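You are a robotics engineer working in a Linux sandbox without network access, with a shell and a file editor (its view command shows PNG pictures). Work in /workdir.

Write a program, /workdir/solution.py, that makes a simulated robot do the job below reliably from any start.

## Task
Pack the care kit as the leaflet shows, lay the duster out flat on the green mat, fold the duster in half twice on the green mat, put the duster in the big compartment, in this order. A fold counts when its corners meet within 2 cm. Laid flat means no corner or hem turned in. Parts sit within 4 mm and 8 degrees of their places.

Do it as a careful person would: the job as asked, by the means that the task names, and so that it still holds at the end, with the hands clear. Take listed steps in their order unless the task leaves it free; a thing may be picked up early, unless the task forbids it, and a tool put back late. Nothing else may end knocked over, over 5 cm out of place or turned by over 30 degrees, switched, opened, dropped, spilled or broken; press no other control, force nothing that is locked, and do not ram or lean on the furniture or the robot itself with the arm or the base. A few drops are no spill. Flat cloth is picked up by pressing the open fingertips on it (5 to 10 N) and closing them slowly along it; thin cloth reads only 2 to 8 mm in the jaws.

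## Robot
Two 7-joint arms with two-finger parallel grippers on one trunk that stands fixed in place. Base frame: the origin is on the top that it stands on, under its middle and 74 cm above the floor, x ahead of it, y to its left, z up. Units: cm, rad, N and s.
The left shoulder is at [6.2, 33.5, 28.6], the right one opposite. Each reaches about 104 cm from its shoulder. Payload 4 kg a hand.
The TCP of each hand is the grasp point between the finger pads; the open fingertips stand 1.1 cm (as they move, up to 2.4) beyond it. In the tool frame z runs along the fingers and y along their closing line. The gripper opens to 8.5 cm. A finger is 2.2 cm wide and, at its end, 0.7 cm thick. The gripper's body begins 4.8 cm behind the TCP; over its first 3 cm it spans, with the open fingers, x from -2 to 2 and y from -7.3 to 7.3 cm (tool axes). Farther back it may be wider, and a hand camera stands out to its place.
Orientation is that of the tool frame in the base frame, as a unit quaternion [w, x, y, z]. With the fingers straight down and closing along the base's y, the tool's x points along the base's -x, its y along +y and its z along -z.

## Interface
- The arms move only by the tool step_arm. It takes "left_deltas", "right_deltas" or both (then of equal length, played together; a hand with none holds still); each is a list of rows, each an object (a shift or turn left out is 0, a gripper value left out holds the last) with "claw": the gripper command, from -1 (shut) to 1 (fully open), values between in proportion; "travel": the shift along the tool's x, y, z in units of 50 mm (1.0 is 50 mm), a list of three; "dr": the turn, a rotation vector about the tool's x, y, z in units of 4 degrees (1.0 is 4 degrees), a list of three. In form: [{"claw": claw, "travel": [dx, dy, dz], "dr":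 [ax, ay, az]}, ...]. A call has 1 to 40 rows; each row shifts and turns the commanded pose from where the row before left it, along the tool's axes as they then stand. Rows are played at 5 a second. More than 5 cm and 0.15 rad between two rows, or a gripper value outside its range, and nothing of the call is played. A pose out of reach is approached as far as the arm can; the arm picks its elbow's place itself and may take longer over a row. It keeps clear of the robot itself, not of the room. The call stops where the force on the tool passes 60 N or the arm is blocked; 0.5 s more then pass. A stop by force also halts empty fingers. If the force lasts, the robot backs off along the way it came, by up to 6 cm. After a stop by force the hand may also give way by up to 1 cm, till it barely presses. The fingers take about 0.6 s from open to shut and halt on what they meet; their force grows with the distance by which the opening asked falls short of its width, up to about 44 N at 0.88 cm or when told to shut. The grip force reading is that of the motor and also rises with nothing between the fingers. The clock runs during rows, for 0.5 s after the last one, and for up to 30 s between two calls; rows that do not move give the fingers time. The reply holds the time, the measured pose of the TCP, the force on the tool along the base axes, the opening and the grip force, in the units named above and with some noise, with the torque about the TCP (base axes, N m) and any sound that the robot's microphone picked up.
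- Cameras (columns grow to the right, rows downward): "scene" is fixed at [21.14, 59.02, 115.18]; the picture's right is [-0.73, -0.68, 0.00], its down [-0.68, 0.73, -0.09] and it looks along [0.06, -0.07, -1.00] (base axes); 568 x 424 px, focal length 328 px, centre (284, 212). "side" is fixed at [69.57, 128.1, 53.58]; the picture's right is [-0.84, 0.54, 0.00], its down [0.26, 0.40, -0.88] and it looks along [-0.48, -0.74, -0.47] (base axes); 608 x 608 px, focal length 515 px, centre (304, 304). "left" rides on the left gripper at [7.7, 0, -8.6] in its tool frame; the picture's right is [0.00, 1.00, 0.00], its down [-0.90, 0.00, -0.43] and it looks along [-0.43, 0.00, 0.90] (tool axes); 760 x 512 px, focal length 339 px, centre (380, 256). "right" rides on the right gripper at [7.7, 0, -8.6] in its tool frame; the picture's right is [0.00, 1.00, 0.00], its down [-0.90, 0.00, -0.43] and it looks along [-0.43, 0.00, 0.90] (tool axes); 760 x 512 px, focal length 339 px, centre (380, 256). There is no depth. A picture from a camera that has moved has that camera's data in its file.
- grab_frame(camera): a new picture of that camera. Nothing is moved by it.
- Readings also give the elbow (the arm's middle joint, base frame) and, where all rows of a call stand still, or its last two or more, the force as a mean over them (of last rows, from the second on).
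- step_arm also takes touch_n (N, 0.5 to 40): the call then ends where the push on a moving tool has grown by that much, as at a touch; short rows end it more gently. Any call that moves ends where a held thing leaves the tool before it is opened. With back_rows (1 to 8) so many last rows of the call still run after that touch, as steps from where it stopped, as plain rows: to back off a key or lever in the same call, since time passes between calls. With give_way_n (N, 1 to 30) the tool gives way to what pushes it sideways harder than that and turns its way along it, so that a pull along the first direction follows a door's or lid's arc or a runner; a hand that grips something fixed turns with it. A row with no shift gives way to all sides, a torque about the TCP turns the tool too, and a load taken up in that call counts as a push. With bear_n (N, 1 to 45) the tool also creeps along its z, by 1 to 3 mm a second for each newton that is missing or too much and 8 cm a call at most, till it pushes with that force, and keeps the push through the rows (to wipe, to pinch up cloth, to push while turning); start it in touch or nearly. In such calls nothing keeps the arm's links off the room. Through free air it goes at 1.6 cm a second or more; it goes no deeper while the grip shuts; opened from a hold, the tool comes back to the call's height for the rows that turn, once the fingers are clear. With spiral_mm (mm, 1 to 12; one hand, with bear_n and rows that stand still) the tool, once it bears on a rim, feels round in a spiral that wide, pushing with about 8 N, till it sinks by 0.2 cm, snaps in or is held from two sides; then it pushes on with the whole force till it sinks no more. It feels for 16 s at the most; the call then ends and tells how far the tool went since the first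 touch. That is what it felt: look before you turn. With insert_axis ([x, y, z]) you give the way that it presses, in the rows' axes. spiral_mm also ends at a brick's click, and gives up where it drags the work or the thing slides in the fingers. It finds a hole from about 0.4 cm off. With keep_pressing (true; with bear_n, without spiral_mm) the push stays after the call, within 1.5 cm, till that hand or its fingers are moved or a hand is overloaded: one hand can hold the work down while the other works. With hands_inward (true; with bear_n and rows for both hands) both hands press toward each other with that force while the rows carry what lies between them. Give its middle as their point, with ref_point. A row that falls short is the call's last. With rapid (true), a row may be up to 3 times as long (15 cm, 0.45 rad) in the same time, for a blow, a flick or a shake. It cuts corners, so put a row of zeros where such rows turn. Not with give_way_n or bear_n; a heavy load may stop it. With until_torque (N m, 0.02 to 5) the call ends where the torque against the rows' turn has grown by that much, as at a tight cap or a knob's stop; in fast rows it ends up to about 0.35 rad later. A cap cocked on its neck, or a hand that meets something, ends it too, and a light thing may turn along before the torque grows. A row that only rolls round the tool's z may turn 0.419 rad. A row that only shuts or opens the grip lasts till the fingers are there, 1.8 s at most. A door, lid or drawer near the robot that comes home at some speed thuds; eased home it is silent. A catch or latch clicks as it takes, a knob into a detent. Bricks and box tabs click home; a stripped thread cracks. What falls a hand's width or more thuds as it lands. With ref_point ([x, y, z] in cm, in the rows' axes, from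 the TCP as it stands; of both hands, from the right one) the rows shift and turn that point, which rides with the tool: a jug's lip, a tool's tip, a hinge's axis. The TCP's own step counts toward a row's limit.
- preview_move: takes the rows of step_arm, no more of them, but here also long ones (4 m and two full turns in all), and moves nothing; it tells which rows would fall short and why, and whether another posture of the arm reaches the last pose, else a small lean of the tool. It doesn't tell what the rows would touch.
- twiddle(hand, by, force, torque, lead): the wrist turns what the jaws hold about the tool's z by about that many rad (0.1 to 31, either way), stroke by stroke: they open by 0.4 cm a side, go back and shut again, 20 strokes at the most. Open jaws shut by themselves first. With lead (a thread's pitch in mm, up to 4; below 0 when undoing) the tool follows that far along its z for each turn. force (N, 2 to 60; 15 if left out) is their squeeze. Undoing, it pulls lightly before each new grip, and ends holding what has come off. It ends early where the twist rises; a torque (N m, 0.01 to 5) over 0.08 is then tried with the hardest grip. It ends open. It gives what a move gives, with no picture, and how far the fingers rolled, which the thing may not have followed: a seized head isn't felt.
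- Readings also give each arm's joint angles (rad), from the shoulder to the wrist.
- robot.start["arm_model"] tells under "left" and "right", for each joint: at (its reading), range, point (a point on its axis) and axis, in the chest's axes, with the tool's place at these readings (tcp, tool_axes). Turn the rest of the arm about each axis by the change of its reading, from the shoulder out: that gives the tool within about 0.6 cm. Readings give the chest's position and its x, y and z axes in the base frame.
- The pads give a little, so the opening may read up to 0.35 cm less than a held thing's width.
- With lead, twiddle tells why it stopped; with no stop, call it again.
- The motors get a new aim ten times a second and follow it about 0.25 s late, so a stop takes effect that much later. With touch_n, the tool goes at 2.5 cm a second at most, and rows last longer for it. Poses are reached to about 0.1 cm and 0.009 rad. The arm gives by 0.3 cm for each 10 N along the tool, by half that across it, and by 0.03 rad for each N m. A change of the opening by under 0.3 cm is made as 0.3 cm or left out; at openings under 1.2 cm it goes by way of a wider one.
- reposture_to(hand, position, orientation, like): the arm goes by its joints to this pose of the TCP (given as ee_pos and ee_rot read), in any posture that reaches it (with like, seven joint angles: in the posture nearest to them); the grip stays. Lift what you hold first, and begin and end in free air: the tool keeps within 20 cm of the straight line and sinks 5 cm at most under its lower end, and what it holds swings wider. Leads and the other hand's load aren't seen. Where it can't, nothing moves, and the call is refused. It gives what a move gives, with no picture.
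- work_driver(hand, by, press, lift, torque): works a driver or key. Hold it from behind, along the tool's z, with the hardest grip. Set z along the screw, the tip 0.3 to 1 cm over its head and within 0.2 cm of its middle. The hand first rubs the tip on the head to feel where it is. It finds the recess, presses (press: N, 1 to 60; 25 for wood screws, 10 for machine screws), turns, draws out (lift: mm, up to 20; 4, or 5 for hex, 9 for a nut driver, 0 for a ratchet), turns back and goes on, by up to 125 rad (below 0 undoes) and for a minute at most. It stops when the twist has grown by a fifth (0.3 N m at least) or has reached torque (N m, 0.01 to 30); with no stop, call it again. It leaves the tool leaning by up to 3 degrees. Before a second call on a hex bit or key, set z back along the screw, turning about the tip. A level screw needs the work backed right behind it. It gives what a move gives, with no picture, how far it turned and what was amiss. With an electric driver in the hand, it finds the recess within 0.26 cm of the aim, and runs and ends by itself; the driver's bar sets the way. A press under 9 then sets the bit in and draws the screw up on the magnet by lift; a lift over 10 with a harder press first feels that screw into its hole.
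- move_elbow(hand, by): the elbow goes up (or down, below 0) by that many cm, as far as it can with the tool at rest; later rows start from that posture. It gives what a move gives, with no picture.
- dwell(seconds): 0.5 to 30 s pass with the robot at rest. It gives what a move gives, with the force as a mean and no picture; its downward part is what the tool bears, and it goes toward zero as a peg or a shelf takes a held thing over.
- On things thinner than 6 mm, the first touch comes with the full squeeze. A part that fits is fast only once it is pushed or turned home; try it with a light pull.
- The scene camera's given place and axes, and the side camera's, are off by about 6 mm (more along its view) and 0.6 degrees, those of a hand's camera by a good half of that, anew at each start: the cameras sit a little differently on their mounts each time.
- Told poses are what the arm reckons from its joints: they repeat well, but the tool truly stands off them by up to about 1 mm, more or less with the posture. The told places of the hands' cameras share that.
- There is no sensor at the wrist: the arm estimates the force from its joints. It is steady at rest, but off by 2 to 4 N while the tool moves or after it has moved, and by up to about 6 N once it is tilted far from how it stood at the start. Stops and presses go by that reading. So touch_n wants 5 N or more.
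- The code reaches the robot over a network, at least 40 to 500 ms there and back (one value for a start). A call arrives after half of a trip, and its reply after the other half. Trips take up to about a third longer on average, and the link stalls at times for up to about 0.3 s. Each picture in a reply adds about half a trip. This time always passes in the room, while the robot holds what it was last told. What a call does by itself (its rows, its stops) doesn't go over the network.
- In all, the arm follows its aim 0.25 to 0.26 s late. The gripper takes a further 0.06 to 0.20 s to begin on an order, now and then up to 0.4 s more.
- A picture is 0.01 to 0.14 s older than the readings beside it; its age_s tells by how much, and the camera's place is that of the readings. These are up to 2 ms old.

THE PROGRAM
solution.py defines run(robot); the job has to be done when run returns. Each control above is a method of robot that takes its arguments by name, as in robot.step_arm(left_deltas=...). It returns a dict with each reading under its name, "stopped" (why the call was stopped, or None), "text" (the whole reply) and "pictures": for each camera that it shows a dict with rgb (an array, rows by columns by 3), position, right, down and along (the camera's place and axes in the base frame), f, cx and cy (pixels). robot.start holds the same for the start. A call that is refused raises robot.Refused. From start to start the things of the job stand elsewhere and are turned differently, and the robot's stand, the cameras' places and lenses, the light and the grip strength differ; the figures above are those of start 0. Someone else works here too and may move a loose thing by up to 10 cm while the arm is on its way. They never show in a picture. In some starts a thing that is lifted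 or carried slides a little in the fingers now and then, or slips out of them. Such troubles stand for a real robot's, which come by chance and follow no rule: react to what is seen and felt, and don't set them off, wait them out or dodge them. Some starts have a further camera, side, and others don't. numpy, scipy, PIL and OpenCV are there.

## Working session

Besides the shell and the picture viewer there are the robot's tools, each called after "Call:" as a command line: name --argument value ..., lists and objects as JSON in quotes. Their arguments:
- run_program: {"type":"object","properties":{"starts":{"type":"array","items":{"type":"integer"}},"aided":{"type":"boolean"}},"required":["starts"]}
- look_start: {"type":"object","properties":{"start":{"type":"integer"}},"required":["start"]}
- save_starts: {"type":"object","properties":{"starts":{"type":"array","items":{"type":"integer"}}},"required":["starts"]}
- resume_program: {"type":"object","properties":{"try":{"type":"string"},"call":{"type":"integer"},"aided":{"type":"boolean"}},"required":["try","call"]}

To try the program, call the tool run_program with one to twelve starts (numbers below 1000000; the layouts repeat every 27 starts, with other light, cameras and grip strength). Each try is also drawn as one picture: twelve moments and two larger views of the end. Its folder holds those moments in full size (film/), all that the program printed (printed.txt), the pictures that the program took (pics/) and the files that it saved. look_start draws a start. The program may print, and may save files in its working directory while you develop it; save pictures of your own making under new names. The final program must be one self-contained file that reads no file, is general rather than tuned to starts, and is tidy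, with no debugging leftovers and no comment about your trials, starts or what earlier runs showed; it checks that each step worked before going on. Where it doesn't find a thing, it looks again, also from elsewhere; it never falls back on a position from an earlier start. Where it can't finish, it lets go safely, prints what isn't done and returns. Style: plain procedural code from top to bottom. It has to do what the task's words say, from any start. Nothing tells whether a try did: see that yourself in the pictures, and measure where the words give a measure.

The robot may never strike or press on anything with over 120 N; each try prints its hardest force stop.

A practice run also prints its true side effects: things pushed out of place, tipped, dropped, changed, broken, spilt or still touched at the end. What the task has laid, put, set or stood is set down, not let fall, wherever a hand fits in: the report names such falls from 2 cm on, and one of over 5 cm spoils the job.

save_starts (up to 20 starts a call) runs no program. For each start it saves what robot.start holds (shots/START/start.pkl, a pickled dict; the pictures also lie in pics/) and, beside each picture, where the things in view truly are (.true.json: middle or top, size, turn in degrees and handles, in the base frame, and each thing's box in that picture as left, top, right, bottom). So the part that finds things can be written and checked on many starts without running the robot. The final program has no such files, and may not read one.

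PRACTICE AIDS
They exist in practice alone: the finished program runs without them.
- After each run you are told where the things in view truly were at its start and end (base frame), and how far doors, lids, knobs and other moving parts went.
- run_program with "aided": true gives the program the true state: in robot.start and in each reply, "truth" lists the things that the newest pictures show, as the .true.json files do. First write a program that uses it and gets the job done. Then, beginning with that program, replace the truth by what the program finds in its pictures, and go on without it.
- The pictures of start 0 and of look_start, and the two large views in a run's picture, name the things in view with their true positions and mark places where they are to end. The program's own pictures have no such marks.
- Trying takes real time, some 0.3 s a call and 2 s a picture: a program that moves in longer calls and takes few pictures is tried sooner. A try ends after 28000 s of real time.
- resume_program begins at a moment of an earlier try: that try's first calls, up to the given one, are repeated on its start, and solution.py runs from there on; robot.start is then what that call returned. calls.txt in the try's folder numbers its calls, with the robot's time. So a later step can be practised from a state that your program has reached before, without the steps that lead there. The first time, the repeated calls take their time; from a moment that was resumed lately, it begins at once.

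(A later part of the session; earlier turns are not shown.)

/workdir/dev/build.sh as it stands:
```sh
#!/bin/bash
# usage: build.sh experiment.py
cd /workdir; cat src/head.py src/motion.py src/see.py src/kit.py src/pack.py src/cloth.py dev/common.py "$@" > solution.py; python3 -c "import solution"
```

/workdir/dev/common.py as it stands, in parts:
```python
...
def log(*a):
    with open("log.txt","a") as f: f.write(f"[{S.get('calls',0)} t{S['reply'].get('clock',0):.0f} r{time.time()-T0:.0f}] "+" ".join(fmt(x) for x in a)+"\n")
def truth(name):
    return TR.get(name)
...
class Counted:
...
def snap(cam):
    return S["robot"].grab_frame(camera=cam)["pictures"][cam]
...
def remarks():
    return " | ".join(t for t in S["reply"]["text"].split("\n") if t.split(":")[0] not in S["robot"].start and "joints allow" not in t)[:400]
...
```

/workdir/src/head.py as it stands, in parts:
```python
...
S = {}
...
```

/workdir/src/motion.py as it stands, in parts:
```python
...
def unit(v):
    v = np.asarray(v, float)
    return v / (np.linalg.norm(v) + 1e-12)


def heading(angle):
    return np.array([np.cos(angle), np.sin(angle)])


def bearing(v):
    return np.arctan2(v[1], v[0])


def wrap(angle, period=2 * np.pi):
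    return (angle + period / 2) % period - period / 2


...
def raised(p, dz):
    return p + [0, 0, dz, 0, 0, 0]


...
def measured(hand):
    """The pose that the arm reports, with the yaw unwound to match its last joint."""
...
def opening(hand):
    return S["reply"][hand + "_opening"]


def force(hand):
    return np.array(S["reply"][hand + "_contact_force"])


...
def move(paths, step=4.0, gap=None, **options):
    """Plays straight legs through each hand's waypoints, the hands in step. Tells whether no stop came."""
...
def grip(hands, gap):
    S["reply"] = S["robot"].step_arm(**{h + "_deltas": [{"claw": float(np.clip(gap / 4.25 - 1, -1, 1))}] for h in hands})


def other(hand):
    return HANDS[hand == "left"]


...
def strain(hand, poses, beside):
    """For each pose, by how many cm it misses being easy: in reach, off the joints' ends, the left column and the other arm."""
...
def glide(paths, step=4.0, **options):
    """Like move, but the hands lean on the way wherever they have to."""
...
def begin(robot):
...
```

```bash
cd /workdir; cat src/kit.py; ls runs; ls runs/009_start6 runs/009_start6/pics | head -80; cat shots/0/pics/*scene.true.json | head -c 3000
```

```text
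# ---------------------------------------------------------------- the case and the parts
# A place is a 4 x 4 matrix. The case's x runs from the tray to the big compartment; a part's origin is the middle of its foot.
# A size is (length, width) for a rectangle and (diameter,) for a circle. A solid is (colour, middle, size, foot z, top z).
# A hold is the point between the fingertips, the hand's yaw on the part, the part's width there and the least height of the tips
# in the case. A part fits its pocket in so many ways, with this turn; a round one has none. Its rests are how it can lie.
CASE_SIZE, RIM_Z, TRAY_Z, FLOOR_Z, DIVIDER_X = np.array([33.0, 20.0]), 2.6, 1.8, 0.6, -3.25
COMPARTMENT = np.array([6.5, 0.0])
RESTS = {"upright": (0, 0, 0), "toppled": (0, np.pi / 2, 0), "on its side": (np.pi / 2, 0, 0), "flipped": (np.pi, 0, 0)}
ROUND = dict(turn=0, ways=0, rests=("upright", "toppled"))
PARTS = {
    "fret eraser": dict(pocket=(-6.95, -2.05), hole=(4.55, 2.55), height=2.8, turn=0, ways=2, rests=("upright", "toppled", "on its side"),
                        holds=[((0, 0, 1.4), 0, 2.4, 2.0), ((0, 0, 1.65), np.pi / 2, 4.4, 2.7)],
                        solids=[("green", (0, 0), (4.32, 2.32), 0.06, 2.74)]),
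    "string winder": dict(pocket=(-6.55, 5.35), hole=(4.95, 6.95), height=2.2, turn=-np.pi / 2, ways=1, patch=(1.3, -0.85),
                          rests=("upright", "on its side", "flipped"),
                          holds=[((1.89, -1.4, 1.0), 0, 1.9, 2.0), ((1.57, -1.4, 1.0), np.pi / 2, 3.6, 2.0)],
                          entry=[(0.3, 1.7, -0.12), (0.3, 0.75, -0.12), (-0.1, 0.72, -0.12), (-0.05, 0.3, -0.06)],
                          solids=[("blue", (1.89, -1.4), (2.86, 1.79), 0.18, 2.1), ("blue", (0.17, 0.03), (0.72, 4.24), 0.27, 2.1),
                                  ("black", (-1.79, 1.53), (2.89, 1.44), 0.31, 1.99)]),
    "steel slide": dict(ROUND, pocket=(-6.95, -7.05), hole=(2.55,), height=5.5, holds=[((0, 0, 3.0), 0, 2.4, 2.7)],
                        solids=[("bore", (0, 0), (1.88,), 5.5, 5.5), (None, (0, 0), (2.4,), 0, 5.5)], lying=[("steel", (0, 0), (2.0,), 0, 5.5)]),
    "pick tin": dict(ROUND, pocket=(-12.95, 6.45), hole=(4.75,), height=3.0, holds=[((0, 0, 1.7), 0, 4.65, 2.7)],
                     rests=("upright", "toppled", "flipped"), solids=[("red", (0, 0), (4.6,), 2.15, 2.97), (None, (0, 0), (4.5,), 0, 2.15)]),
    "cleaner bottle": dict(ROUND, pocket=(-12.95, -7.15), hole=(3.35,), height=8.5, holds=[((0, 0, 3.7), 0, 3.2, 2.7)],
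                           solids=[("blue", (0, 0), (1.86,), 7.05, 8.45), ("blue", (0, 0), (3.2,), 1.6, 5.4),
                                   (None, (0, 0), (3.1,), 5.6, 6.2), (None, (0, 0), (3.1,), 0, 1.6)]),
    "lemon oil bottle": dict(ROUND, pocket=(-12.95, -2.75), hole=(2.75,), height=7.5, holds=[((0, 0, 2.9), 0, 2.6, 2.7)],
                             solids=[("lemon", (0, 0), (2.56,), 0.08, 5.2), (None, (0, 0), (2.1,), 5.3, 5.9), ("black", (0, 0), (1.8,), 6.0, 7.45)]),
    "string wax stick": dict(ROUND, pocket=(-12.95, 1.35), hole=(2.15,), height=6.4, holds=[((0, 0, 3.5), 0, 2.0, 2.7)],
                             solids=[("purple", (0, 0), (1.93,), 0.08, 6.34)]),
}


def border(middle, size, z, count=24):
    """Points around a circle or a rectangle at the height z, counter-clockwise."""
    around = heading(np.pi / 4 + np.arange(count) * 2 * np.pi / count).T
    if len(size) == 2:
        around /= np.abs(around).max(1, keepdims=True)
    return np.c_[middle + around * size / 2, np.full(count, z)]


def corners_of(solid, sunk=0):
    _, middle, size, foot, top = solid
    return np.vstack([border(middle, size, z, 24 if len(size) == 1 else 4) for z in (max(foot, sunk), top)])


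def outward(along):
    """Normals of an outline that runs clockwise on the screen."""
    return along[:, ::-1] * [1, -1] / (np.linalg.norm(along, axis=1, keepdims=True) + 1e-9)


def fit_case(views, case, calibrate=False):
    """Fits the pockets' rims: the case's place, the left camera's error and the share that was matched."""
    rims = [border(part["pocket"], part["hole"], TRAY_Z, 32) for part in PARTS.values()]
    points = np.vstack([(r + np.roll(r, 1, 0)) / 2 for r in rims])
    along = np.vstack([np.roll(r, 1, 0) - r for r in rims])

    def pixels(numbers, view, points):
        return project(mounted(view, numbers[3:]) if calibrate else view, carried(flat_place(numbers, 0, numbers[2]), points))

    def outlines(numbers):
        return [(v, points, outward(pixels(numbers, v, points + along / 10) - pixels(numbers, v, points)), None) for v in views]

    start = np.r_[case[:2, 3], bearing(case[:, 0]), [0] * 6 * calibrate]
    spread = np.r_[1, 1, 0.02, [0.4, 0.4, 0.4, 0.007, 0.007, 0.007] * calibrate]
    numbers, share = edge_fit(outlines, pixels, start, spread, (14, 7, 4, 2) if calibrate else (8, 3, 2))
    return flat_place(numbers, 0, numbers[2]), numbers[3:], share


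def search_case(view):
    """The rough place of the case, from the pattern of the tray's pockets, or None."""
    cell, corner = 0.3, view["at"][:2] - 45
    cork = np.nan_to_num(from_above(view, view["img"][..., 0] - view["img"][..., 2], corner, (90, 90), TRAY_Z, cell))
    middle = np.mean([p["pocket"] for p in PARTS.values()], axis=0)
    best = (0.45, None)
    for yaw in np.radians(np.arange(0, 360, 4)):
        pattern, used = np.ones((81, 81), np.float32), np.zeros((81, 81), np.float32)
        shapes = [(used, 1, (-9.6, 0), (12.4, 18.6))] + [(pattern, 0, p["pocket"], p["hole"]) for p in PARTS.values()]
        for canvas, value, at, size in shapes:
            ring = carried(flat_place((0, 0), 0, yaw), border(at - middle, size, 0))
            cv2.fillPoly(canvas, [np.int32(ring[:, 1::-1] / cell + 40.5)], value)
        pattern = (pattern - pattern[used > 0].mean()) * used
        match = cv2.matchTemplate(cork, pattern / np.sum(pattern ** 2), cv2.TM_CCORR) / 0.2
        if match.max() > best[0]:
            spot = corner + cell * (np.array(np.unravel_index(match.argmax(), match.shape)) + 40)
            best = match.max(), flat_place(spot, 0, yaw) @ flat_place(-middle, 0, 0)
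    S["match"] = best[0]  # DEV
    return best[1]


def pocket_place(name):
    return S["case"] @ flat_place(PARTS[name]["pocket"], FLOOR_Z, PARTS[name]["turn"])


def upright(place):
    return place[2, 2] > 0.85


def solids_of(name, standing):
    """The part's solids; the slide, a mirror, looks different when it lies."""
    return PARTS[name]["solids"] if standing else PARTS[name].get("lying", PARTS[name]["solids"])


def lowest(name, place):
    return min(carried(place, corners_of(solid))[:, 2].min() for solid in PARTS[name]["solids"])


def silhouettes(name, place, views):
    """For each view and coloured solid of the part: points of its free outline, their normals in the picture and its colour."""
    solids, out = solids_of(name, upright(place)), []
    sunk = TRAY_Z - place[2, 3] if "case" in S and np.linalg.norm((place - pocket_place(name))[:3, 3]) < 0.8 else 0
    corners = [corners_of(solid, sunk) for solid in solids]
    for view in views:
        flat = [project(view, carried(place, c)).astype(np.float32) for c in corners]
        hulls = [cv2.convexHull(uv, returnPoints=False).ravel() for uv in flat]
        for i, (colour, _, _, _, top) in enumerate(solids):
            if colour is None:
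                continue
            hull = np.r_[hulls[i], hulls[i][0]]
            sides = np.diff(flat[i][hull], axis=0)
            run = np.r_[0, np.cumsum(np.linalg.norm(sides, axis=1) + 1e-6)]
            at = (np.arange(32) + 0.5) * run[-1] / 32
            points = np.column_stack([np.interp(at, run, c) for c in corners[i][hull].T])
            normal = outward(sides[np.searchsorted(run, at) - 1])
            outside = project(view, carried(place, points)) + 1.5 * normal
            free = np.ones(32, bool)
            for k, solid in enumerate(solids):
                if k != i and (solid[4] > top or solid[0] == colour and solid[4] == top or not upright(place)):
                    ring = flat[k][hulls[k]]
                    free &= np.any(np.sum((outside[:, None] - ring) * outward(np.roll(ring, -1, 0) - ring), axis=2) > 0, axis=1)
            if free.any():
                out.append((view, points[free], normal[free], colour))
    return out


def fit_part(name, place, views, spread, reach=10):
    """Fits the part's outline, shifting and turning it along the base's axes by about the spread: its place and the matched share."""
    def moved(numbers):
        change = place_of(numbers)
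        change[:3, 3] += place[:3, 3] - change[:3, :3] @ place[:3, 3]
        return change @ place

    numbers, share = edge_fit(lambda n: silhouettes(name, moved(n), views), lambda n, view, points: project(view, carried(moved(n), points)),
                              np.zeros(6), np.maximum(spread, 1e-4), (reach, 4, 2))
    return moved(numbers), share


def likeness(name, place, views, slack=0.2):
    """How well the part's colours fill its outlines at this place and stop there, from -1 to 1."""
    marks = [[]]
    for view, points, normal, colour in silhouettes(name, place, views):
        uv = project(view, carried(place, points))
        margin = max(3.2, slack * view["f"] / np.linalg.norm(place[:3, 3] - view["at"]))
        if colour == "bore":
            inner, ring, outer = [sample(view["img"], uv + k * margin * normal)[:, 2] for k in (-1, 0.5, 1.5)]
            marks.append(np.clip(3 - 4 * inner / (np.fmax(ring, outer) + 1e-3), 0, 1) * np.clip(ring * 5, 0, 1))
        else:
            marks.append(sample(mask_of(view, colour), uv - margin * normal) - sample(mask_of(view, colour), uv + margin * normal))
    marks = np.concatenate(marks)
    return np.nansum(marks) / (np.isfinite(marks).sum() + 8)


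def patches_of(solid, view):
    """The middles of the patches in the view that have the solid's colour and about its size."""
    colour, _, size, foot, top = solid
    _, _, boxes, centres = cv2.connectedComponentsWithStats(np.uint8(mask_of(view, colour) > 0))
    spots = on_plane(view, centres[1:], (foot + top) / 2) - view["at"]
    seen = boxes[1:, 4] * (spots @ view["R"][:, 2] / view["f"]) ** 2 / (size[0] * size[-1])
    return centres[1:][(seen > 0.3) & (seen < 8) & (np.linalg.norm(spots, axis=1) < 70)]


def crossings(patches):
    """The points over the table at which the lines of sight to patches in different views meet."""
    heights, points = np.arange(0.5, 9.5, 0.25)[:, None], []
    for (one, uv), (another, other_uv) in itertools.combinations(patches, 2):
        if one is not another:
            rays = on_plane(one, uv, heights), on_plane(another, other_uv, heights)
            gaps = np.linalg.norm(rays[0] - rays[1], axis=1)
            point = np.mean(rays, axis=0)[gaps.argmin()]
            if gaps.min() < 1.2 and all(np.linalg.norm(point - known) > 0.6 for known in points):
                points.append(point)
    return points


def middle_of(name, place):
    return carried(place, (0, 0, PARTS[name]["height"] / 2))


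def search_part(name, views, fallen):
    """The part's place, or None. It is taken to stand on the table unless it may have fallen."""
    part, best = PARTS[name], (0.4, None)
    taken = [middle_of(n, place) for n, place in S["parts"].items() if n != name]
    for rest in (None,) + (part["rests"] if fallen else ()):
        solid = solids_of(name, rest in (None, "upright"))[0]
        level = (solid[3] + solid[4]) / 2
        patches = [(view, uv) for view in views for uv in patches_of(solid, view)]
        points = crossings(patches) if rest else [on_plane(view, uv, level) for view, uv in patches]
        yaws = np.arange(0, 2 * np.pi, np.pi / 12) if part["ways"] or rest == "toppled" else [0]
        lie = place_of([0, 0, 0, *RESTS[rest or "upright"]]) @ flat_place(np.negative(part.get("patch", (0, 0))), -level, 0)
        seeds = [flat_place(point, point[2], yaw) @ lie for point in points for yaw in yaws]
        seeds = [s for s in seeds if lowest(name, s) < 4 and all(np.linalg.norm(middle_of(name, s) - spot) > 1.7 for spot in taken)]
        spread = [1, 1, 1, 0.2, 0.2, 0.3] if rest else [1, 1, 0, 0, 0, 0.3 * bool(part["ways"])]
        for seed in sorted(seeds, key=lambda seed: -likeness(name, seed, views, 0.4))[:5]:
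            place = fit_part(name, seed, views, spread, 14)[0]
            mark = likeness(name, place, views) - {None: 0, "upright": 0.05}.get(rest, 0.08)
            log("cand", name, rest, mark, off_truth(name, place)) if fallen else None  # DEV
            if mark > best[0] and -0.8 < lowest(name, place) < 4:
                best = mark, place
    S["share"] = best[0]  # DEV
    return best[1]
003_start0
004_start0
005_start1
005_start2
005_start3
005_start4
006_start1
007_start1
008_start3
008_start4
008_start5
008_start6
009_start0
009_start10
009_start11
009_start13
009_start3
009_start4
009_start5
009_start6
010_start0
010_start10
010_start11
010_start18
010_start19
010_start2
010_start22
010_start7
011_start1
011_start12
011_start14
011_start17
011_start20
011_start22
011_start25
011_start3
011_start8
011_start9
012_start0
012_start12
012_start20
012_start25
012_start4
012_start7
runs/009_start6:
calls.txt
film
film.png
log.txt
pics
printed.txt
solution.py
v01_kite.png
v02_spread.png
v03_flat.png
v04_fold.png

runs/009_start6/pics:
000_left.json
000_left.png
000_right.json
000_right.png
000_scene.json
000_scene.png
000_side.json
000_side.png
004_left.json
004_left.png
016_left.json
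016_left.png
029_left.json
029_left.png
044_left.json
044_left.png
054_side.json
054_side.png
061_left.json
061_left.png
072_left.json
072_left.png
{"time_s": 0.0, "things": [{"name": "string wax stick", "centre": [28.0, 85.3, 3.2], "size": [2.0, 2.0, 6.4], "yaw": -8.0, "tilt": 0, "foot_top_z": [0.0, 6.4], "box": [208, 283, 218, 292]}, {"name": "cleaner bottle", "centre": [1.6, 77.1, 4.3], "size": [3.2, 3.2, 8.5], "yaw": 76.0, "tilt": 0, "foot_top_z": [0.0, 8.5], "box": [283, 318, 293, 332]}, {"name": "lemon oil bottle", "centre": [5.7, 88.6, 3.8], "size": [2.6, 2.6, 7.5], "yaw": -151.0, "tilt": 0, "foot_top_z": [0.0, 7.5], "box": [250, 335, 259, 349]}, {"name": "pick tin", "centre": [-1.1, 87.2, 1.5], "size": [4.7, 4.7, 3.0], "yaw": -167.0, "tilt": 0, "foot_top_z": [0.0, 3.0], "box": [266, 344, 280, 361]}, {"name": "steel slide", "centre": [13.3, 87.4, 2.8], "size": [2.4, 2.3, 5.5], "yaw": 107.0, "tilt": 0, "foot_top_z": [0.0, 5.5], "box": [236, 317, 245, 329]}, {"name": "fret eraser", "centre": [22.0, 91.4, 1.4], "size": [2.4, 4.4, 2.8], "yaw": -10.0, "tilt": 0, "foot_top_z": [0.0, 2.8], "box": [206, 305, 222, 320]}, {"name": "string winder", "centre": [34.8, 89.4, 1.1], "size": [6.8, 4.8, 2.2], "yaw": -178.0, "tilt": 0, "foot_top_z": [0.0, 2.2], "box": [185, 270, 198, 293]}, {"name": "duster", "centre": [21.5, 14.2, 2.2], "corners": [[26.0, 6.8, 0.5], [26.8, 22.1, 0.1], [16.3, 18.4, 1.3], [13.5, 9.9, 0.7]], "top_z": 7.2, "own_corners": [[13.5, 9.9, 0.7], [17.9, 16.8, 0.1], [26.8, 22.1, 0.1], [19.4, 5.5, 0.1]], "lies_open": 0.19, "box": [342, 128, 390, 169]}, {"name": "green mat", "top": [22.7, 43.0, 0.2], "size": [35.6, 36.0], "yaw": 90.0}, {"name": "big compartment", "top": [30.2, 72.5, 0.6], "size": [19.0, 19.0], "yaw": 90.0}, {"name": "folded teal t-shirt", "centre":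 [25.0, -12.5, 3.1], "size": [18.9, 22.9, 2.1], "yaw": 91.0, "tilt": 0, "foot_top_z": [1.8, 4.3], "box": [389, 54, 407, 105]}, {"name": "folded teal t-shirt", "centre": [24.7, -12.9, 1.0], "size": [18.9, 22.9, 2.1], "yaw": 89.0, "tilt": 0, "foot_top_z": [-0.2, 2.2]}, {"name": "care case", "centre": [23.7, 72.5, 1.3], "size": [20.0, 33.0, 2.6], "yaw": 90.0, "tilt": 0, "foot_top_z": [0.0, 2.6], "box": [194, 214, 305, 324]}]}
```

```bash
cd /workdir; cat layouts.txt | head -40; ls start0/pics; for s in 0 3 4 5 6 10 11 13; do echo == $s; grep -E "DUSTER|HELD|FOLD" runs/009_start$s/log.txt | cut -c1-260; done
```

```text
--- 0 ['scene', 'right', 'left', 'side'] [43.45, 45.25, 24.48] [37.51, 2.92, 28.01] [0.01, -0.01, 28.58] [6.0, 33.0, -12.83] [6.0, -33.0, -12.83]
  scene [ 21.14  59.02 115.18] [ 0.0618 -0.0668 -0.9959] 328.0 (424, 568, 3) 338.9 (512, 760, 3)
    big compartment [30.2, 72.5, 0.6] [19.0, 19.0] 90.0 
    care case [23.7, 72.5, 1.3] [20.0, 33.0, 2.6] 90.0 
    cleaner bottle [1.6, 77.1, 4.3] [3.2, 3.2, 8.5] 76.0 
    duster [21.5, 14.2, 2.2] None None 0.19
    folded teal t-shirt [24.7, -12.9, 1.0] [18.9, 22.9, 2.1] 89.0 
    fret eraser [22.0, 91.4, 1.4] [2.4, 4.4, 2.8] -10.0 
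    green mat [22.7, 43.0, 0.2] [35.6, 36.0] 90.0 
    lemon oil bottle [5.7, 88.6, 3.8] [2.6, 2.6, 7.5] -151.0 
    pick tin [-1.1, 87.2, 1.5] [4.7, 4.7, 3.0] -167.0 
    steel slide [13.3, 87.4, 2.8] [2.4, 2.3, 5.5] 107.0 
    string wax stick [28.0, 85.3, 3.2] [2.0, 2.0, 6.4] -8.0 
    string winder [34.8, 89.4, 1.1] [6.8, 4.8, 2.2] -178.0 
--- 1 ['scene', 'right', 'left', 'side'] [40.17, 49.68, 30.35] [37.6, 0.92, 26.65] [0.0, -0.0, 28.56] [6.0, 33.0, -12.83] [6.0, -33.0, -12.83]
  scene [ 42.7   48.58 112.94] [-0.1509  0.0542 -0.9871] 441.6 (424, 568, 3) 338.9 (512, 760, 3)
    big compartment [25.2, 72.5, 0.6] [19.0, 19.0] 90.0 
    care case [18.7, 72.5, 1.3] [20.0, 33.0, 2.6] 90.0 
    cleaner bottle [-5.5, 83.9, 4.3] [3.2, 3.2, 8.5] -74.0 
    duster [20.9, 14.8, 2.3] None None 0.21
    folded teal t-shirt [19.7, -12.9, 1.0] [18.9, 22.9, 2.1] 89.0 
    fret eraser [20.6, 97.4, 1.4] [2.4, 4.4, 2.8] 137.0 
    green mat [17.7, 43.0, 0.2] [35.6, 36.0] 90.0 
    lemon oil bottle [32.3, 96.5, 3.8] [2.6, 2.6, 7.5] -24.0 
    pick tin [5.5, 87.5, 1.5] [4.7, 4.7, 3.0] -25.0 
    steel slide [12.1, 92.8, 2.8] [2.4, 2.3, 5.5] -87.0 
    string wax stick [11.3, 97.1, 3.2] [2.0, 2.0, 6.4] -39.0 
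    string winder [20.3, 88.8, 1.1] [6.8, 4.8, 2.2] -173.0 
--- 2 ['scene', 'right', 'left', 'side'] [6.47, 80.12, 26.22] [37.46, 3.4, 29.44] [-0.0, 0.0, 28.58] [6.0, 33.0, -12.83] [6.0, -33.0, -12.83]
  scene [ 46.09  88.44 111.8 ] [-0.1874 -0.256  -0.9483] 360.7 (424, 568, 3) 338.9 (512, 760, 3)
    big compartment [25.2, 77.5, 0.6] [19.0, 19.0] 90.0 
    care case [18.7, 77.5, 1.3] [20.0, 33.0, 2.6] 90.0 
    cleaner bottle [-3.2, 95.6, 4.3] [3.2, 3.2, 8.5] 31.0 
    duster [26.6, 16.5, 2.2] None None 0.2
    folded teal t-shirt [19.7, -7.9, 1.0] [18.9, 22.9, 2.1] 89.0 
    fret eraser [8.5, 99.2, 1.4] [2.4, 4.4, 2.8] -104.0 
    green mat [17.7, 48.0, 0.2] [35.6, 36.0] 90.0 
    leaflet [-13.9, 59.7, 13.3] [42.0, 19.3, 26.5] 85.0 
    lemon oil bottle [18.8, 93.0, 3.8] [2.6, 2.6, 7.5] 83.0 
    pick tin [12.0, 92.4, 1.5] [4.7, 4.7, 3.0] 27.0 
000_left.json
000_left.png
000_right.json
000_right.png
000_scene.json
000_scene.png
000_side.json
000_side.png
== 0
[9 t25 r79] DUSTER trail1 [[31.60 20.30 0.10] [25.80 26.40 0.90] [32.50 52.50 2.00] [24.70 30.20 0.80]] 0.33 top 5.40
[20 t54 r166] DUSTER trail2 [[33.10 14.40 0.10] [31.10 24.10 0.10] [31.80 45.50 1.20] [30.50 33.80 0.30]] 0.40 top 3.90
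[27 t69 r246] DUSTER hanging [[48.70 29.50 30.90] [49.40 33.60 18.10] [44.50 57.80 21.80] [45.80 50.10 22.70]] 0.19 top 35.10
[28 t74 r270] DUSTER spread [[17.30 29.80 0.30] [28.10 32.90 0.30] [19.70 60.30 2.20] [21.10 51.90 3.70]] 0.36 top 3.70
[33 t84 r299] DUSTER  [[18.20 28.70 0.30] [28.10 33.00 0.30] [19.70 60.30 2.20] [22.50 53.10 0.90]] 0.37 top 4.60
[37 t94 r329] DUSTER  [[19.90 27.70 0.30] [27.60 35.20 0.90] [19.70 60.40 4.00] [22.10 53.00 3.10]] 0.37 top 4.60
[37 t94 r329] HELD 0 [left] {left: [0.97 1.68 -0.55], right: [1.07 1.24 -3.63]} {right: [26.48 33.86 2.55 -0.49 0.00 -0.00], left: [18.84 58.68 2.55 -2.06 -0.00 -0.00]}
[42 t103 r344] DUSTER FLAT [[19.90 27.70 0.30] [29.00 34.50 0.30] [19.80 61.20 1.50] [22.90 53.10 0.80]] 0.40 top 4.40
[42 t103 r344] DUSTER  [[19.90 27.70 0.30] [29.00 34.50 0.30] [19.80 61.20 1.50] [22.90 53.10 0.80]] 0.40 top 4.40
[46 t111 r372] DUSTER  [[21.20 26.90 2.80] [28.50 34.40 2.10] [21.20 60.40 1.60] [23.70 52.20 0.80]] 0.41 top 4.00
[46 t111 r372] HELD 0 [right left] {left: [1.61 -0.69 -2.56], right: [1.07 -2.51 -1.37]} {right: [20.18 29.87 2.69 -1.61 0.01 0.15], left: [26.95 34.80 2.72 -3.29 -0.20 0.03]}
[47 t113 r381] DUSTER hanging [[20.50 26.60 7.90] [29.10 34.50 7.20] [22.20 59.00 1.60] [25.40 51.00 0.90]] 0.35 top 8.10
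[48 t119 r419] DUSTER turned [[39.30 25.90 20.40] [45.30 34.70 20.40] [50.10 38.80 -5.70] [39.80 43.40 0.90]] 0.18 top 21.10
[54 t126 r439] DUSTER FLAT [[41.20 23.80 0.70] [47.00 36.50 -2.00] [47.70 35.30 -9.00] [38.80 43.60 0.30]] 0.23 top 7.20
== 3
[9 t27 r74] DUSTER trail1 [[33.80 17.90 0.30] [27.90 28.10 0.50] [32.70 52.60 1.40] [38.70 26.50 0.30]] 0.35 top 5.20
[20 t55 r148] DUSTER trail2 [[29.90 13.00 0.10] [30.60 30.00 0.30] [31.10 50.00 0.30] [34.20 33.90 0.30]] 0.37 top 4.00
[27 t73 r235] DUSTER hanging [[45.80 28.10 30.50] [46.00 47.20 22.40] [42.10 50.30 18.30] [49.50 36.00 10.80]] 0.14 top 34.80
[28 t78 r258] DUSTER spread [[14.90 27.40 0.40] [23.90 48.50 0.60] [27.40 59.90 0.30] [36.10 34.10 2.10]] 0.61 top 3.70
[33 t87 r276] DUSTER  [[14.90 25.50 1.10] [23.90 48.40 0.70] [27.40 60.00 0.30] [36.10 34.10 2.10]] 0.66 top 3.90
[37 t102 r322] DUSTER  [[13.60 25.10 2.60] [24.00 48.40 0.40] [26.70 58.30 2.20] [34.80 35.00 3.60]] 0.68 top 3.70
[37 t102 r322] HELD 3 [right left] {left: [0.04 -0.03 -2.48], right: [0.11 -0.13 -0.99]} {right: [34.83 35.03 2.65 -2.03 0.04 0.09], left: [26.71 58.61 2.55 -3.60 -0.00 0.00]}
[38 t106 r339] DUSTER hanging [[44.90 21.80 8.30] [47.50 49.40 6.40] [45.80 51.50 31.60] [45.90 26.70 33.00]] 0.14 top 33.80
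[39 t111 r367] DUSTER turned [[34.90 20.50 0.50] [37.80 49.40 1.30] [12.80 51.00 0.70] [13.90 26.80 2.30]] 0.81 top 2.30
[45 t121 r388] DUSTER FLAT [[35.00 20.60 0.70] [37.80 49.30 1.30] [13.80 52.50 0.70] [15.90 26.00 0.80]] 0.83 top 2.20
[45 t121 r388] DUSTER  [[35.00 20.60 0.70] [37.80 49.30 1.30] [13.80 52.50 0.70] [15.90 26.00 0.80]] 0.83 top 2.20
[49 t128 r412] DUSTER  [[34.20 22.00 2.30] [36.40 48.20 3.30] [14.60 52.80 0.70] [16.90 26.40 0.80]] 0.82 top 3.40
[49 t128 r412] HELD 3 [right left] {left: [-0.05 0.04 -1.44], right: [0.30 0.13 -2.28]} {right: [34.01 21.80 2.55 -2.45 -0.00 -0.00], left: [36.60 48.31 2.55 -4.02 -0.00 0.00]}
[50 t132 r443] DUSTER hanging [[46.40 27.40 32.00] [45.60 53.30 32.70] [41.20 58.30 7.50] [50.00 32.50 4.20]] 0.14 top 32.70
[51 t136 r473] DUSTER turned [[27.80 26.90 7.80] [26.90 53.40 9.10] [40.00 58.40 1.20] [47.10 34.80 -6.20]] 0.67 top 9.20
[57 t144 r487] DUSTER FLAT [[29.80 27.50 2.50] [28.20 54.90 0.90] [40.00 58.40 1.10] [46.80 34.70 -6.30]] 0.71 top 2.50
== 4
[9 t29 r93] DUSTER trail1 [[22.70 26.70 0.30] [28.00 43.10 0.30] [31.20 53.60 0.90] [38.00 34.50 0.50]] 0.35 top 5.20
[20 t57 r165] DUSTER trail2 [[29.70 12.40 3.10] [30.70 33.10 0.30] [37.20 51.00 2.40] [32.40 32.40 0.30]] 0.40 top 3.90
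[27 t78 r255] DUSTER hanging [[44.70 26.00 33.40] [47.60 52.00 23.70] [43.90 54.10 18.80] [49.40 35.50 11.80]] 0.17 top 34.90
[28 t82 r278] DUSTER spread [[14.40 25.80 3.00] [23.60 52.30 0.30] [28.70 58.30 0.40] [39.50 35.90 0.30]] 0.62 top 4.40
[33 t94 r301] DUSTER  [[13.60 26.00 2.60] [23.60 52.30 0.30] [28.70 58.30 0.30] [39.50 35.90 0.30]] 0.64 top 4.20
[37 t109 r346] DUSTER  [[13.90 25.70 2.30] [23.60 52.30 0.30] [27.80 60.60 1.60] [39.00 36.60 2.30]] 0.62 top 4.00
[37 t109 r346] HELD 0 [right left] {left: [-0.36 4.02 -2.86], right: [1.57 0.02 -2.43]} {right: [37.55 36.49 2.79 0.06 0.40 0.03], left: [28.09 56.56 2.55 -1.91 -0.00 -0.00]}
[38 t114 r371] DUSTER hanging [[43.80 27.50 5.90] [47.00 47.10 10.10] [45.80 53.30 31.10] [46.60 27.30 31.20]] 0.14 top 33.50
[39 t119 r398] DUSTER turned [[37.60 29.10 0.40] [32.60 49.00 1.00] [13.30 53.10 0.30] [14.70 27.00 0.40]] 0.67 top 3.20
[45 t132 r431] DUSTER FLAT [[37.30 29.00 0.40] [32.40 49.00 1.00] [14.50 52.90 1.40] [14.90 25.70 0.70]] 0.68 top 2.90
[45 t132 r431] DUSTER  [[37.30 29.00 0.40] [32.40 49.00 1.00] [14.50 52.90 1.40] [14.90 25.70 0.70]] 0.68 top 2.90
[49 t144 r461] DUSTER  [[37.00 29.00 3.00] [32.00 48.60 3.40] [15.50 52.30 0.60] [15.60 25.70 0.70]] 0.64 top 3.40
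[49 t144 r461] HELD 0 [right left] {left: [0.60 0.94 -1.14], right: [1.36 -0.83 -1.50]} {right: [35.73 29.95 2.55 -0.55 0.00 -0.00], left: [31.45 47.43 2.55 -2.12 -0.00 -0.00]}
[50 t148 r473] DUSTER hanging [[47.30 26.10 32.50] [46.20 45.90 32.80] [43.30 45.60 3.80] [41.00 25.80 7.80]] 0.15 top 32.80
[51 t152 r483] DUSTER turned [[27.40 25.70 7.40] [25.70 45.80 7.80] [46.20 46.70 -4.50] [38.00 25.90 0.80]] 0.50 top 7.90
[57 t161 r499] DUSTER FLAT [[18.00 25.00 0.90] [22.60 46.00 0.30] [46.00 46.70 -4.50] [38.00 25.90 0.80]] 0.60 top 3.20
== 5
[9 t33 r91] DUSTER trail1 [[29.30 13.30 0.10] [28.90 26.70 1.60] [30.70 51.90 1.80] [35.40 25.40 0.30]] 0.41 top 4.80
[20 t68 r173] DUSTER trail2 [[30.40 11.30 1.90] [30.00 29.80 0.30] [29.40 50.90 2.00] [28.20 35.30 0.30]] 0.46 top 3.60
[27 t88 r245] DUSTER hanging [[45.80 23.00 32.00] [47.30 37.50 10.80] [48.40 57.00 21.50] [46.80 49.00 18.60]] 0.15 top 33.40
[28 t91 r261] DUSTER spread [[30.00 22.70 10.10] [42.30 37.60 0.50] [33.00 57.50 1.70] [37.10 47.70 0.30]] 0.30 top 11.10
[33 t101 r277] DUSTER  [[31.50 25.60 1.30] [42.00 37.50 0.50] [30.40 58.70 2.20] [38.00 47.40 0.30]] 0.39 top 6.10
[37 t112 r301] DUSTER  [[32.40 25.80 0.60] [42.10 37.20 0.50] [30.40 58.70 2.30] [38.10 47.10 0.30]] 0.39 top 5.60
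[37 t112 r301] HELD 1 [] {left: [2.48 -0.41 -4.03], right: [-0.35 -0.80 -3.78]} {right: [31.81 27.46 2.55 -2.29 -0.00 -0.00], left: [40.19 36.96 2.55 -2.29 -0.00 -0.00]}
[42 t121 r315] DUSTER FLAT [[32.40 25.80 0.60] [42.10 37.20 0.50] [30.40 58.70 2.30] [38.10 47.10 0.30]] 0.39 top 5.60
[42 t121 r315] DUSTER  [[32.40 25.80 0.60] [42.10 37.20 0.50] [30.40 58.70 2.30] [38.10 47.10 0.30]] 0.39 top 5.60
[46 t130 r335] DUSTER  [[32.90 25.70 0.60] [42.10 37.20 0.50] [30.30 58.70 2.40] [38.10 47.10 0.30]] 0.38 top 5.60
[46 t130 r335] HELD 1 [] {left: [2.34 -0.06 -4.05], right: [-0.63 -1.13 -3.61]} {right: [32.68 27.67 2.55 -2.28 -0.00 -0.00], left: [40.30 36.63 2.55 -2.28 -0.00 -0.00]}
[51 t136 r346] DUSTER FLAT [[32.90 25.70 0.60] [42.10 37.20 0.50] [30.30 58.70 2.40] [38.10 47.10 0.30]] 0.38 top 5.60
== 6
[9 t29 r86] DUSTER trail1 [[37.10 17.20 0.10] [25.60 25.40 0.30] [32.00 52.40 1.90] [33.10 30.20 0.90]] 0.37 top 4.40
[20 t54 r147] DUSTER trail2 [[31.80 11.60 2.80] [30.10 34.10 0.50] [26.70 52.10 1.40] [28.90 34.30 0.30]] 0.54 top 2.80
[27 t69 r206] DUSTER hanging [[46.80 24.20 33.10] [45.60 37.80 10.20] [46.40 58.90 20.80] [47.10 49.90 20.00]] 0.16 top 33.60
[28 t74 r236] DUSTER spread [[16.40 24.00 2.20] [35.50 37.60 0.80] [22.10 62.60 2.90] [26.80 49.00 0.40]] 0.59 top 3.10
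[33 t86 r265] DUSTER  [[12.20 23.50 1.40] [35.50 37.60 0.80] [22.30 62.80 3.00] [26.80 48.60 0.40]] 0.64 top 3.00
[37 t99 r303] DUSTER  [[12.10 23.30 1.40] [34.90 38.60 2.20] [22.90 61.00 3.40] [27.60 47.80 1.20]] 0.61 top 3.60
[37 t99 r303] HELD 2 [right left] {left: [1.20 -0.09 -1.09], right: [0.99 0.54 -2.49]} {right: [33.94 38.03 2.75 -2.66 0.22 0.12], left: [21.66 61.22 2.55 -2.66 -0.00 -0.00]}
[38 t103 r325] DUSTER hanging [[44.60 21.10 6.60] [46.60 27.60 31.70] [46.60 53.20 32.40] [49.50 49.40 4.20]] 0.15 top 33.00
[39 t108 r347] DUSTER turned [[35.80 19.50 0.40] [13.90 27.40 0.50] [13.80 52.90 1.50] [40.40 48.80 0.40]] 0.88 top 2.40
[45 t120 r377] DUSTER FLAT [[35.80 19.50 0.40] [7.80 26.90 2.60] [12.10 53.00 1.50] [40.40 48.80 0.40]] 0.97 top 2.60
[45 t120 r377] DUSTER  [[35.80 19.50 0.40] [7.80 26.90 2.60] [12.10 53.00 1.50] [40.40 48.80 0.40]] 0.97 top 2.60
[49 t129 r396] DUSTER  [[36.80 21.30 0.40] [8.50 26.80 2.60] [12.00 53.70 1.20] [40.00 47.80 2.00]] 0.95 top 3.40
[49 t129 r396] HELD 2 [left] {left: [1.14 -0.15 -2.40], right: [2.12 0.51 -4.15]} {right: [34.69 20.79 2.55 -0.16 0.00 -0.00], left: [38.95 47.91 2.55 -3.30 -0.00 0.00]}
[54 t137 r409] DUSTER  [[36.80 21.30 0.30] [8.50 26.80 2.60] [12.00 53.70 1.20] [40.50 50.00 0.50]] 0.97 top 2.60
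[54 t137 r409] FOLD 2 {left: [28.50 -3.70 -0.70], right: [28.30 -5.50 -2.30]}
== 10
[9 t27 r75] DUSTER trail1 [[35.20 17.60 0.10] [26.60 25.30 0.30] [30.80 53.30 1.20] [25.20 32.10 1.40]] 0.44 top 5.50
[20 t58 r156] DUSTER trail2 [[30.70 11.40 2.40] [23.70 36.50 0.30] [35.70 47.80 0.60] [33.80 35.40 0.30]] 0.45 top 3.20
[27 t74 r222] DUSTER hanging [[46.00 26.80 32.30] [44.20 51.40 27.90] [45.30 54.30 7.80] [48.30 30.10 9.20]] 0.13 top 33.70
[28 t79 r241] DUSTER spread [[15.20 26.50 1.60] [16.60 50.50 0.20] [38.30 57.90 0.30] [38.20 28.50 0.30]] 0.75 top 3.00
[33 t88 r263] DUSTER  [[13.00 27.10 1.00] [16.50 50.60 0.30] [38.30 57.90 0.30] [38.20 28.50 0.30]] 0.78 top 3.10
[37 t97 r283] DUSTER  [[13.10 27.20 1.00] [16.60 50.60 0.30] [38.30 56.80 1.90] [38.80 30.10 0.30]] 0.77 top 3.10
[37 t97 r283] HELD 2 [left] {left: [1.39 0.05 -2.49], right: [1.95 0.57 -4.26]} {right: [36.90 29.60 2.55 -0.00 0.00 -0.00], left: [37.00 56.80 2.55 -3.14 -0.00 0.00]}
[42 t103 r294] DUSTER FLAT [[13.10 27.20 1.00] [16.60 50.60 0.30] [38.40 58.50 0.30] [38.80 30.10 0.30]] 0.78 top 3.10
[42 t103 r294] DUSTER  [[13.10 27.20 1.00] [16.60 50.60 0.30] [38.40 58.50 0.30] [38.80 30.10 0.30]] 0.78 top 3.10
[46 t109 r301] DUSTER  [[13.10 27.20 1.00] [16.60 50.60 0.30] [38.40 58.50 0.30] [38.80 30.10 0.30]] 0.78 top 3.10
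[46 t109 r301] HELD 2 [] {left: [1.36 1.24 -4.82], right: [1.23 -1.07 -4.18]} {right: [37.62 31.18 2.60 0.01 0.05 0.00], left: [37.12 57.38 2.55 -3.13 -0.00 -0.00]}
[51 t115 r309] DUSTER FLAT [[13.10 27.20 1.00] [16.60 50.60 0.30] [38.40 58.50 0.30] [38.80 30.10 0.30]] 0.78 top 3.10
== 11
[9 t31 r108] DUSTER trail1 [[28.50 26.70 1.30] [33.00 40.70 0.50] [31.00 54.10 0.70] [37.70 28.90 0.30]] 0.28 top 5.70
[20 t63 r206] DUSTER trail2 [[30.60 11.80 1.10] [37.90 38.50 0.30] [27.00 42.50 0.80] [29.10 19.10 0.60]] 0.40 top 4.10
[27 t79 r278] DUSTER hanging [[46.00 26.80 31.20] [47.40 52.70 31.30] [41.50 51.60 19.20] [45.20 33.00 27.10]] 0.18 top 34.90
[28 t84 r308] DUSTER spread [[15.30 26.50 0.90] [17.10 52.30 0.30] [25.70 51.80 0.30] [20.10 30.10 0.30]] 0.25 top 4.00
[33 t93 r330] DUSTER  [[14.90 26.70 0.90] [15.90 53.10 0.30] [25.70 51.80 0.30] [22.20 31.00 0.30]] 0.28 top 4.40
[37 t101 r357] DUSTER  [[14.70 26.90 0.90] [20.60 53.60 0.30] [24.40 51.20 2.20] [21.30 31.20 1.20]] 0.26 top 4.30
[37 t101 r357] HELD 3 [right left] {left: [-0.18 0.28 -2.25], right: [0.01 -1.01 -3.27]} {right: [21.19 32.19 2.60 -2.52 -0.04 -0.03], left: [24.50 50.78 2.60 -4.19 0.02 -0.04]}
[38 t106 r380] DUSTER hanging [[52.20 32.30 9.90] [42.20 46.80 28.40] [45.60 46.00 31.60] [46.50 26.60 30.50]] 0.18 top 33.00
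[39 t111 r408] DUSTER turned [[33.40 30.40 0.30] [14.30 44.90 0.20] [12.40 45.20 0.80] [13.80 25.90 0.30]] 0.32 top 4.70
[45 t121 r435] DUSTER FLAT [[33.40 30.40 0.30] [14.30 45.60 0.30] [16.70 49.60 0.30] [14.20 26.80 1.60]] 0.41 top 3.80
[45 t121 r435] DUSTER  [[33.40 30.40 0.30] [14.30 45.60 0.30] [16.70 49.60 0.30] [14.20 26.80 1.60]] 0.41 top 3.80
[49 t132 r461] DUSTER  [[31.90 30.30 2.60] [12.80 44.10 2.10] [16.80 49.10 0.30] [14.90 27.00 1.10]] 0.43 top 4.40
[49 t132 r461] HELD 3 [right left] {left: [-2.12 0.00 -2.55], right: [-0.07 0.13 -1.89]} {right: [31.85 30.22 2.55 -1.46 0.00 -0.00], left: [14.90 44.10 2.79 -3.03 -0.50 -0.06]}
[50 t137 r479] DUSTER hanging [[46.10 27.30 32.10] [45.10 48.80 30.60] [49.50 56.10 21.50] [44.00 33.20 8.70]] 0.15 top 34.20
[51 t142 r500] DUSTER turned [[13.90 26.90 1.20] [12.60 47.90 0.20] [28.50 56.00 1.20] [37.90 28.80 0.30]] 0.67 top 3.90
[57 t154 r526] DUSTER FLAT [[14.80 26.40 3.70] [13.00 48.60 0.30] [28.40 56.00 1.20] [37.90 28.80 0.30]] 0.67 top 3.90
== 13
[9 t26 r76] DUSTER trail1 [[26.40 25.80 0.30] [29.00 48.00 0.30] [30.80 53.60 0.60] [31.40 26.10 1.50]] 0.30 top 6.00
[20 t53 r151] DUSTER trail2 [[29.70 12.50 1.60] [34.40 36.80 0.30] [36.80 41.10 0.30] [32.30 14.10 0.10]] 0.27 top 5.90
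[27 t71 r236] DUSTER hanging [[45.10 27.30 31.80] [45.30 52.90 22.50] [48.30 51.40 20.00] [47.60 29.70 30.90]] 0.16 top 35.20
[28 t75 r262] DUSTER spread [[14.10 27.00 1.40] [24.70 52.90 0.30] [31.10 52.00 0.40] [16.50 28.50 0.30]] 0.33 top 4.80
[33 t84 r282] DUSTER  [[14.30 27.00 1.90] [24.90 52.90 0.30] [31.10 52.00 0.40] [16.90 27.30 0.30]] 0.33 top 4.40
[37 t94 r320] DUSTER  [[14.40 27.10 2.30] [24.60 53.10 0.30] [29.30 53.20 1.70] [19.00 27.90 0.30]] 0.34 top 4.00
[37 t94 r320] HELD 1 [left] {left: [-1.66 1.05 -3.47], right: [-1.48 2.69 -2.06]} {right: [29.63 50.47 2.71 -1.24 -0.22 0.66], left: [26.34 51.68 2.55 -3.29 -0.00 0.00]}
[42 t99 r337] DUSTER FLAT [[14.40 27.00 2.30] [24.50 53.20 0.30] [30.00 54.50 0.60] [19.00 27.90 0.30]] 0.35 top 4.00
[42 t99 r337] DUSTER  [[14.40 27.00 2.30] [24.50 53.20 0.30] [30.00 54.50 0.60] [19.00 27.90 0.30]] 0.35 top 4.00
[46 t108 r349] DUSTER  [[14.40 27.00 2.30] [24.50 53.20 0.30] [30.00 54.50 0.60] [19.00 27.90 0.30]] 0.35 top 4.00
[46 t108 r349] HELD 1 [] {left: [2.94 -1.05 -9.69], right: [-6.36 1.00 -8.27]} {right: [25.68 53.93 2.76 -1.81 0.14 0.58], left: [28.21 55.11 2.55 -2.91 -0.00 -0.00]}
[51 t112 r357] DUSTER FLAT [[14.40 27.00 2.30] [24.50 53.20 0.30] [30.00 54.50 0.60] [19.00 27.90 0.30]] 0.35 top 4.00
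```

View /workdir/start0/pics/000_side.png

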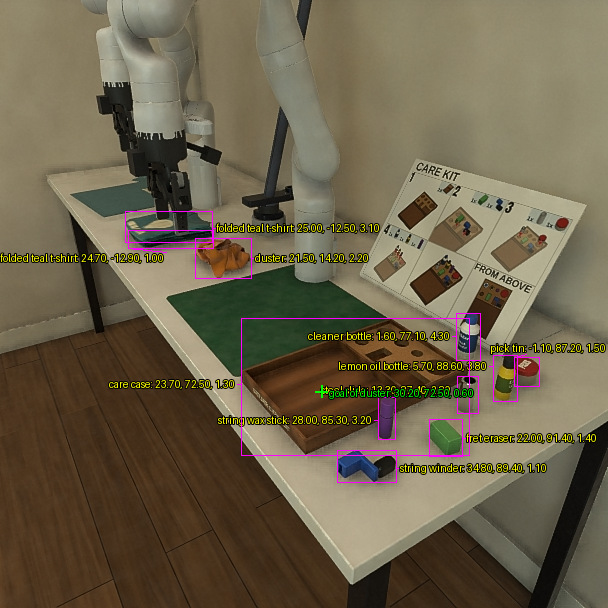

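View /workdir/start0/pics/000_scene.png

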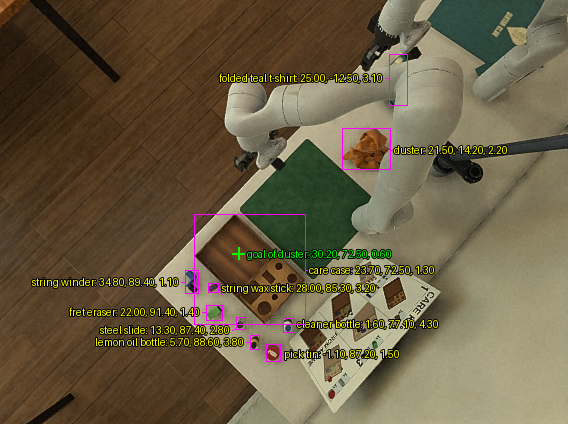

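```bash
cd /workdir; cp src/cloth.py dev/cloth_old.py; sed -n 40,50p runs/009_start6/calls.txt | cut -c1-200
cat > src/cloth.py <<'EOF'

# ---------------------------------------------------------------- the duster
SIDE = 30.0
TIP = 2.35


def across(v):
    return np.array([-v[1], v[0]])


def pinch_pose(hand, point, closing, z, beside, slack=0.1, yaw_near=None):
    """The pose with both shut fingertips at the point and the height z, closing about along the given way."""
    swing, half, lean = [a.ravel() for a in np.meshgrid(np.linspace(-1.2, 1.2, 25), np.arange(-2, 2), np.linspace(-0.7, 0.7, 29))]
    yaw = wrap(bearing(closing) - np.pi / 2, np.pi) + swing + half * np.pi
    way = heading(yaw).T
    back = TIP * np.sin(lean) - np.clip(lean * 5, -0.7, 0.7)
    poses = np.column_stack([point - way * back[:, None], z + TIP * np.cos(lean) + 1.1 * np.abs(np.sin(lean)), yaw, way * lean[:, None]])
    cost = (3 * strain(hand, poses, beside) + 5 * np.abs(lean) + 0.3 * np.abs(swing) + 4 * np.maximum(0, np.abs(swing) - slack)
            + 0.2 * np.abs(yaw - (S["aim"][hand][3] if yaw_near is None else yaw_near)))
    return poses[np.argmin(cost)]
EOF
cat > dev/e9.py <<'EOF'
def corners(): return np.array(truth("duster")["own_corners"])
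def run(robot):
    begin(Counted(robot)); S["mat"]=np.array([22.7,43.0])
    idx={"right":0,"left":3}
    trials=[(0,1.56,4),(0,1.0,3),(0,0.6,2.5),(0,2.3,3),(90,2.0,3),(90,2.0,5),(45,1.8,3),(-45,1.8,3)]
    for mode in (0,1):
      for ang,ins,gap in trials:
        c=corners(); mid=c[:,:2].mean(0); T={}; U={}
        for h,s in (("right",1),("left",-1)):
            p=c[idx[h],:2]; U[h]=u=unit(mid-p)
            z=0.2 if p[1]>25.2 else 0
            T[h]=pinch_pose(h,p+ins*u,heading(bearing(u)+s*np.radians(ang)),z,T.get(other(h),S["aim"][other(h)]),yaw_near=-2.2 if h=="right" else -3.2)
        glide({h:[raised(S["aim"][h],2),raised(p,4)] for h,p in T.items()},gap=gap)
        if mode==0:
            move({h:[raised(p,1.5),raised(p,.5),raised(p,-0.1)] for h,p in T.items()}); f={h:force(h)[2] for h in T}
            grip(T,0)
        else:
            move({h:[raised(p,1.5),raised(p,.5),raised(p,0)] for h,p in T.items()})
            rows=[{"claw":g/4.25-1} for g in [gap]*3+list(np.arange(gap-.4,1.0,-.4))+[0,0,0]]
            S["reply"]=S["robot"].step_arm(left_deltas=rows,right_deltas=rows,bear_n=8)
            f={h:(force(h)[2],measured(h)[2]-T[h][2]) for h in T}
            for h in T: S["aim"][h]=measured(h)
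        o={h:opening(h) for h in T}
        move({h:[raised(p,3)] for h,p in T.items()},step=1)
        c2=corners()
        rel={h:((c2[idx[h]]-measured(h)[:3])[:2]@U[h],(c2[idx[h]]-measured(h)[:3])[:2]@across(U[h]),c2[idx[h],2]-measured(h)[2]) for h in T}
        log("TRIAL",mode,ang,ins,gap,"F",f,"open",o,{h:opening(h) for h in T},"rel",rel,"z0",c[[0,3],2])
        if mode==0: snap("left")
        move({h:[raised(p,.5)] for h,p in T.items()},step=1)
        grip(T,2.5)
        move({h:[raised(p,.5)-np.r_[4*U[h],0,0,0,0]] for h,p in T.items()},step=1)
        c3=corners(); log("TRIAL after",(c3-c)[[0,3]],truth("duster")["lies_open"],remarks())
EOF
dev/build.sh dev/e9.py
```

```text
40 108.3 s grab_frame
41 111.2 s step_arm
42 112.4 s step_arm
43 115.9 s step_arm
44 119.6 s step_arm
45 119.7 s grab_frame
46 123.6 s step_arm
47 125.4 s step_arm
48 126.6 s step_arm
49 128.6 s step_arm
50 129.8 s step_arm
```

Call:
resume_program --try "009_start6" --call 45 --aided true

```text
start 6: the program ran to its end; ended at 342 s after 120 calls; force stops 0; side effects: orange duster on the floor; picture: runs/013_start6/film.png
truly, at the start (base frame, cm): string wax stick middle [39.6, 85.6, 3.2], turned -10.0 degrees; cleaner bottle middle [30.4, 88.5, 4.3], turned 44.0 degrees; lemon oil bottle middle [5.2, 88.8, 3.8], turned -57.0 degrees; pick tin middle [22.1, 88.5, 1.5], turned 106.0 degrees; steel slide middle [12.6, 93.7, 2.8], turned -65.0 degrees; fret eraser middle [7.9, 96.2, 1.4], turned -170.0 degrees; string winder middle [38.5, 92.6, 1.1], turned -22.0 degrees; duster middle [24.7, 13.6, 2.3], its own corners [[16.1, 11.6, 0.1], [20.7, 16.2, 0.1], [29.2, 21.1, 0.1], [23.6, 4.2, 0.1]], 20% lying open; green mat top [22.7, 43.0, 0.2], turned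 90.0 degrees; big compartment top [30.2, 72.5, 0.6], turned 90.0 degrees; leaflet middle [-12.8, 64.3, 13.3], turned 89.0 degrees; care case middle [23.7, 72.5, 1.3], turned 90.0 degrees; folded teal t-shirt middle [25.0, -12.5, 3.1], turned 91.0 degrees; folded teal t-shirt middle [24.7, -12.9, 1.0], turned 89.0 degrees
truly, at the end (base frame, cm): string wax stick middle [39.6, 85.6, 3.2], turned -10.0 degrees; cleaner bottle middle [30.4, 88.5, 4.3], turned 44.0 degrees; lemon oil bottle middle [5.2, 88.8, 3.8], turned -57.0 degrees; pick tin middle [22.1, 88.5, 1.5], turned 106.0 degrees; steel slide middle [12.6, 93.7, 2.8], turned -65.0 degrees; fret eraser middle [7.9, 96.2, 1.4], turned -170.0 degrees; string winder middle [38.5, 92.6, 1.1], turned -22.0 degrees; duster middle [44.1, 40.5, -73.0], its own corners [[39.5, 31.9, -73.8], [37.1, 28.2, -73.0], [40.6, 51.9, -73.1], [41.2, 57.7, -73.9]], 43% lying open; green mat top [22.7, 43.0, 0.2], turned 90.0 degrees; big compartment top [31.1, 71.3, 0.6], turned 90.0 degrees; care case middle [24.6, 71.3, 1.3], turned 90.0 degrees
```

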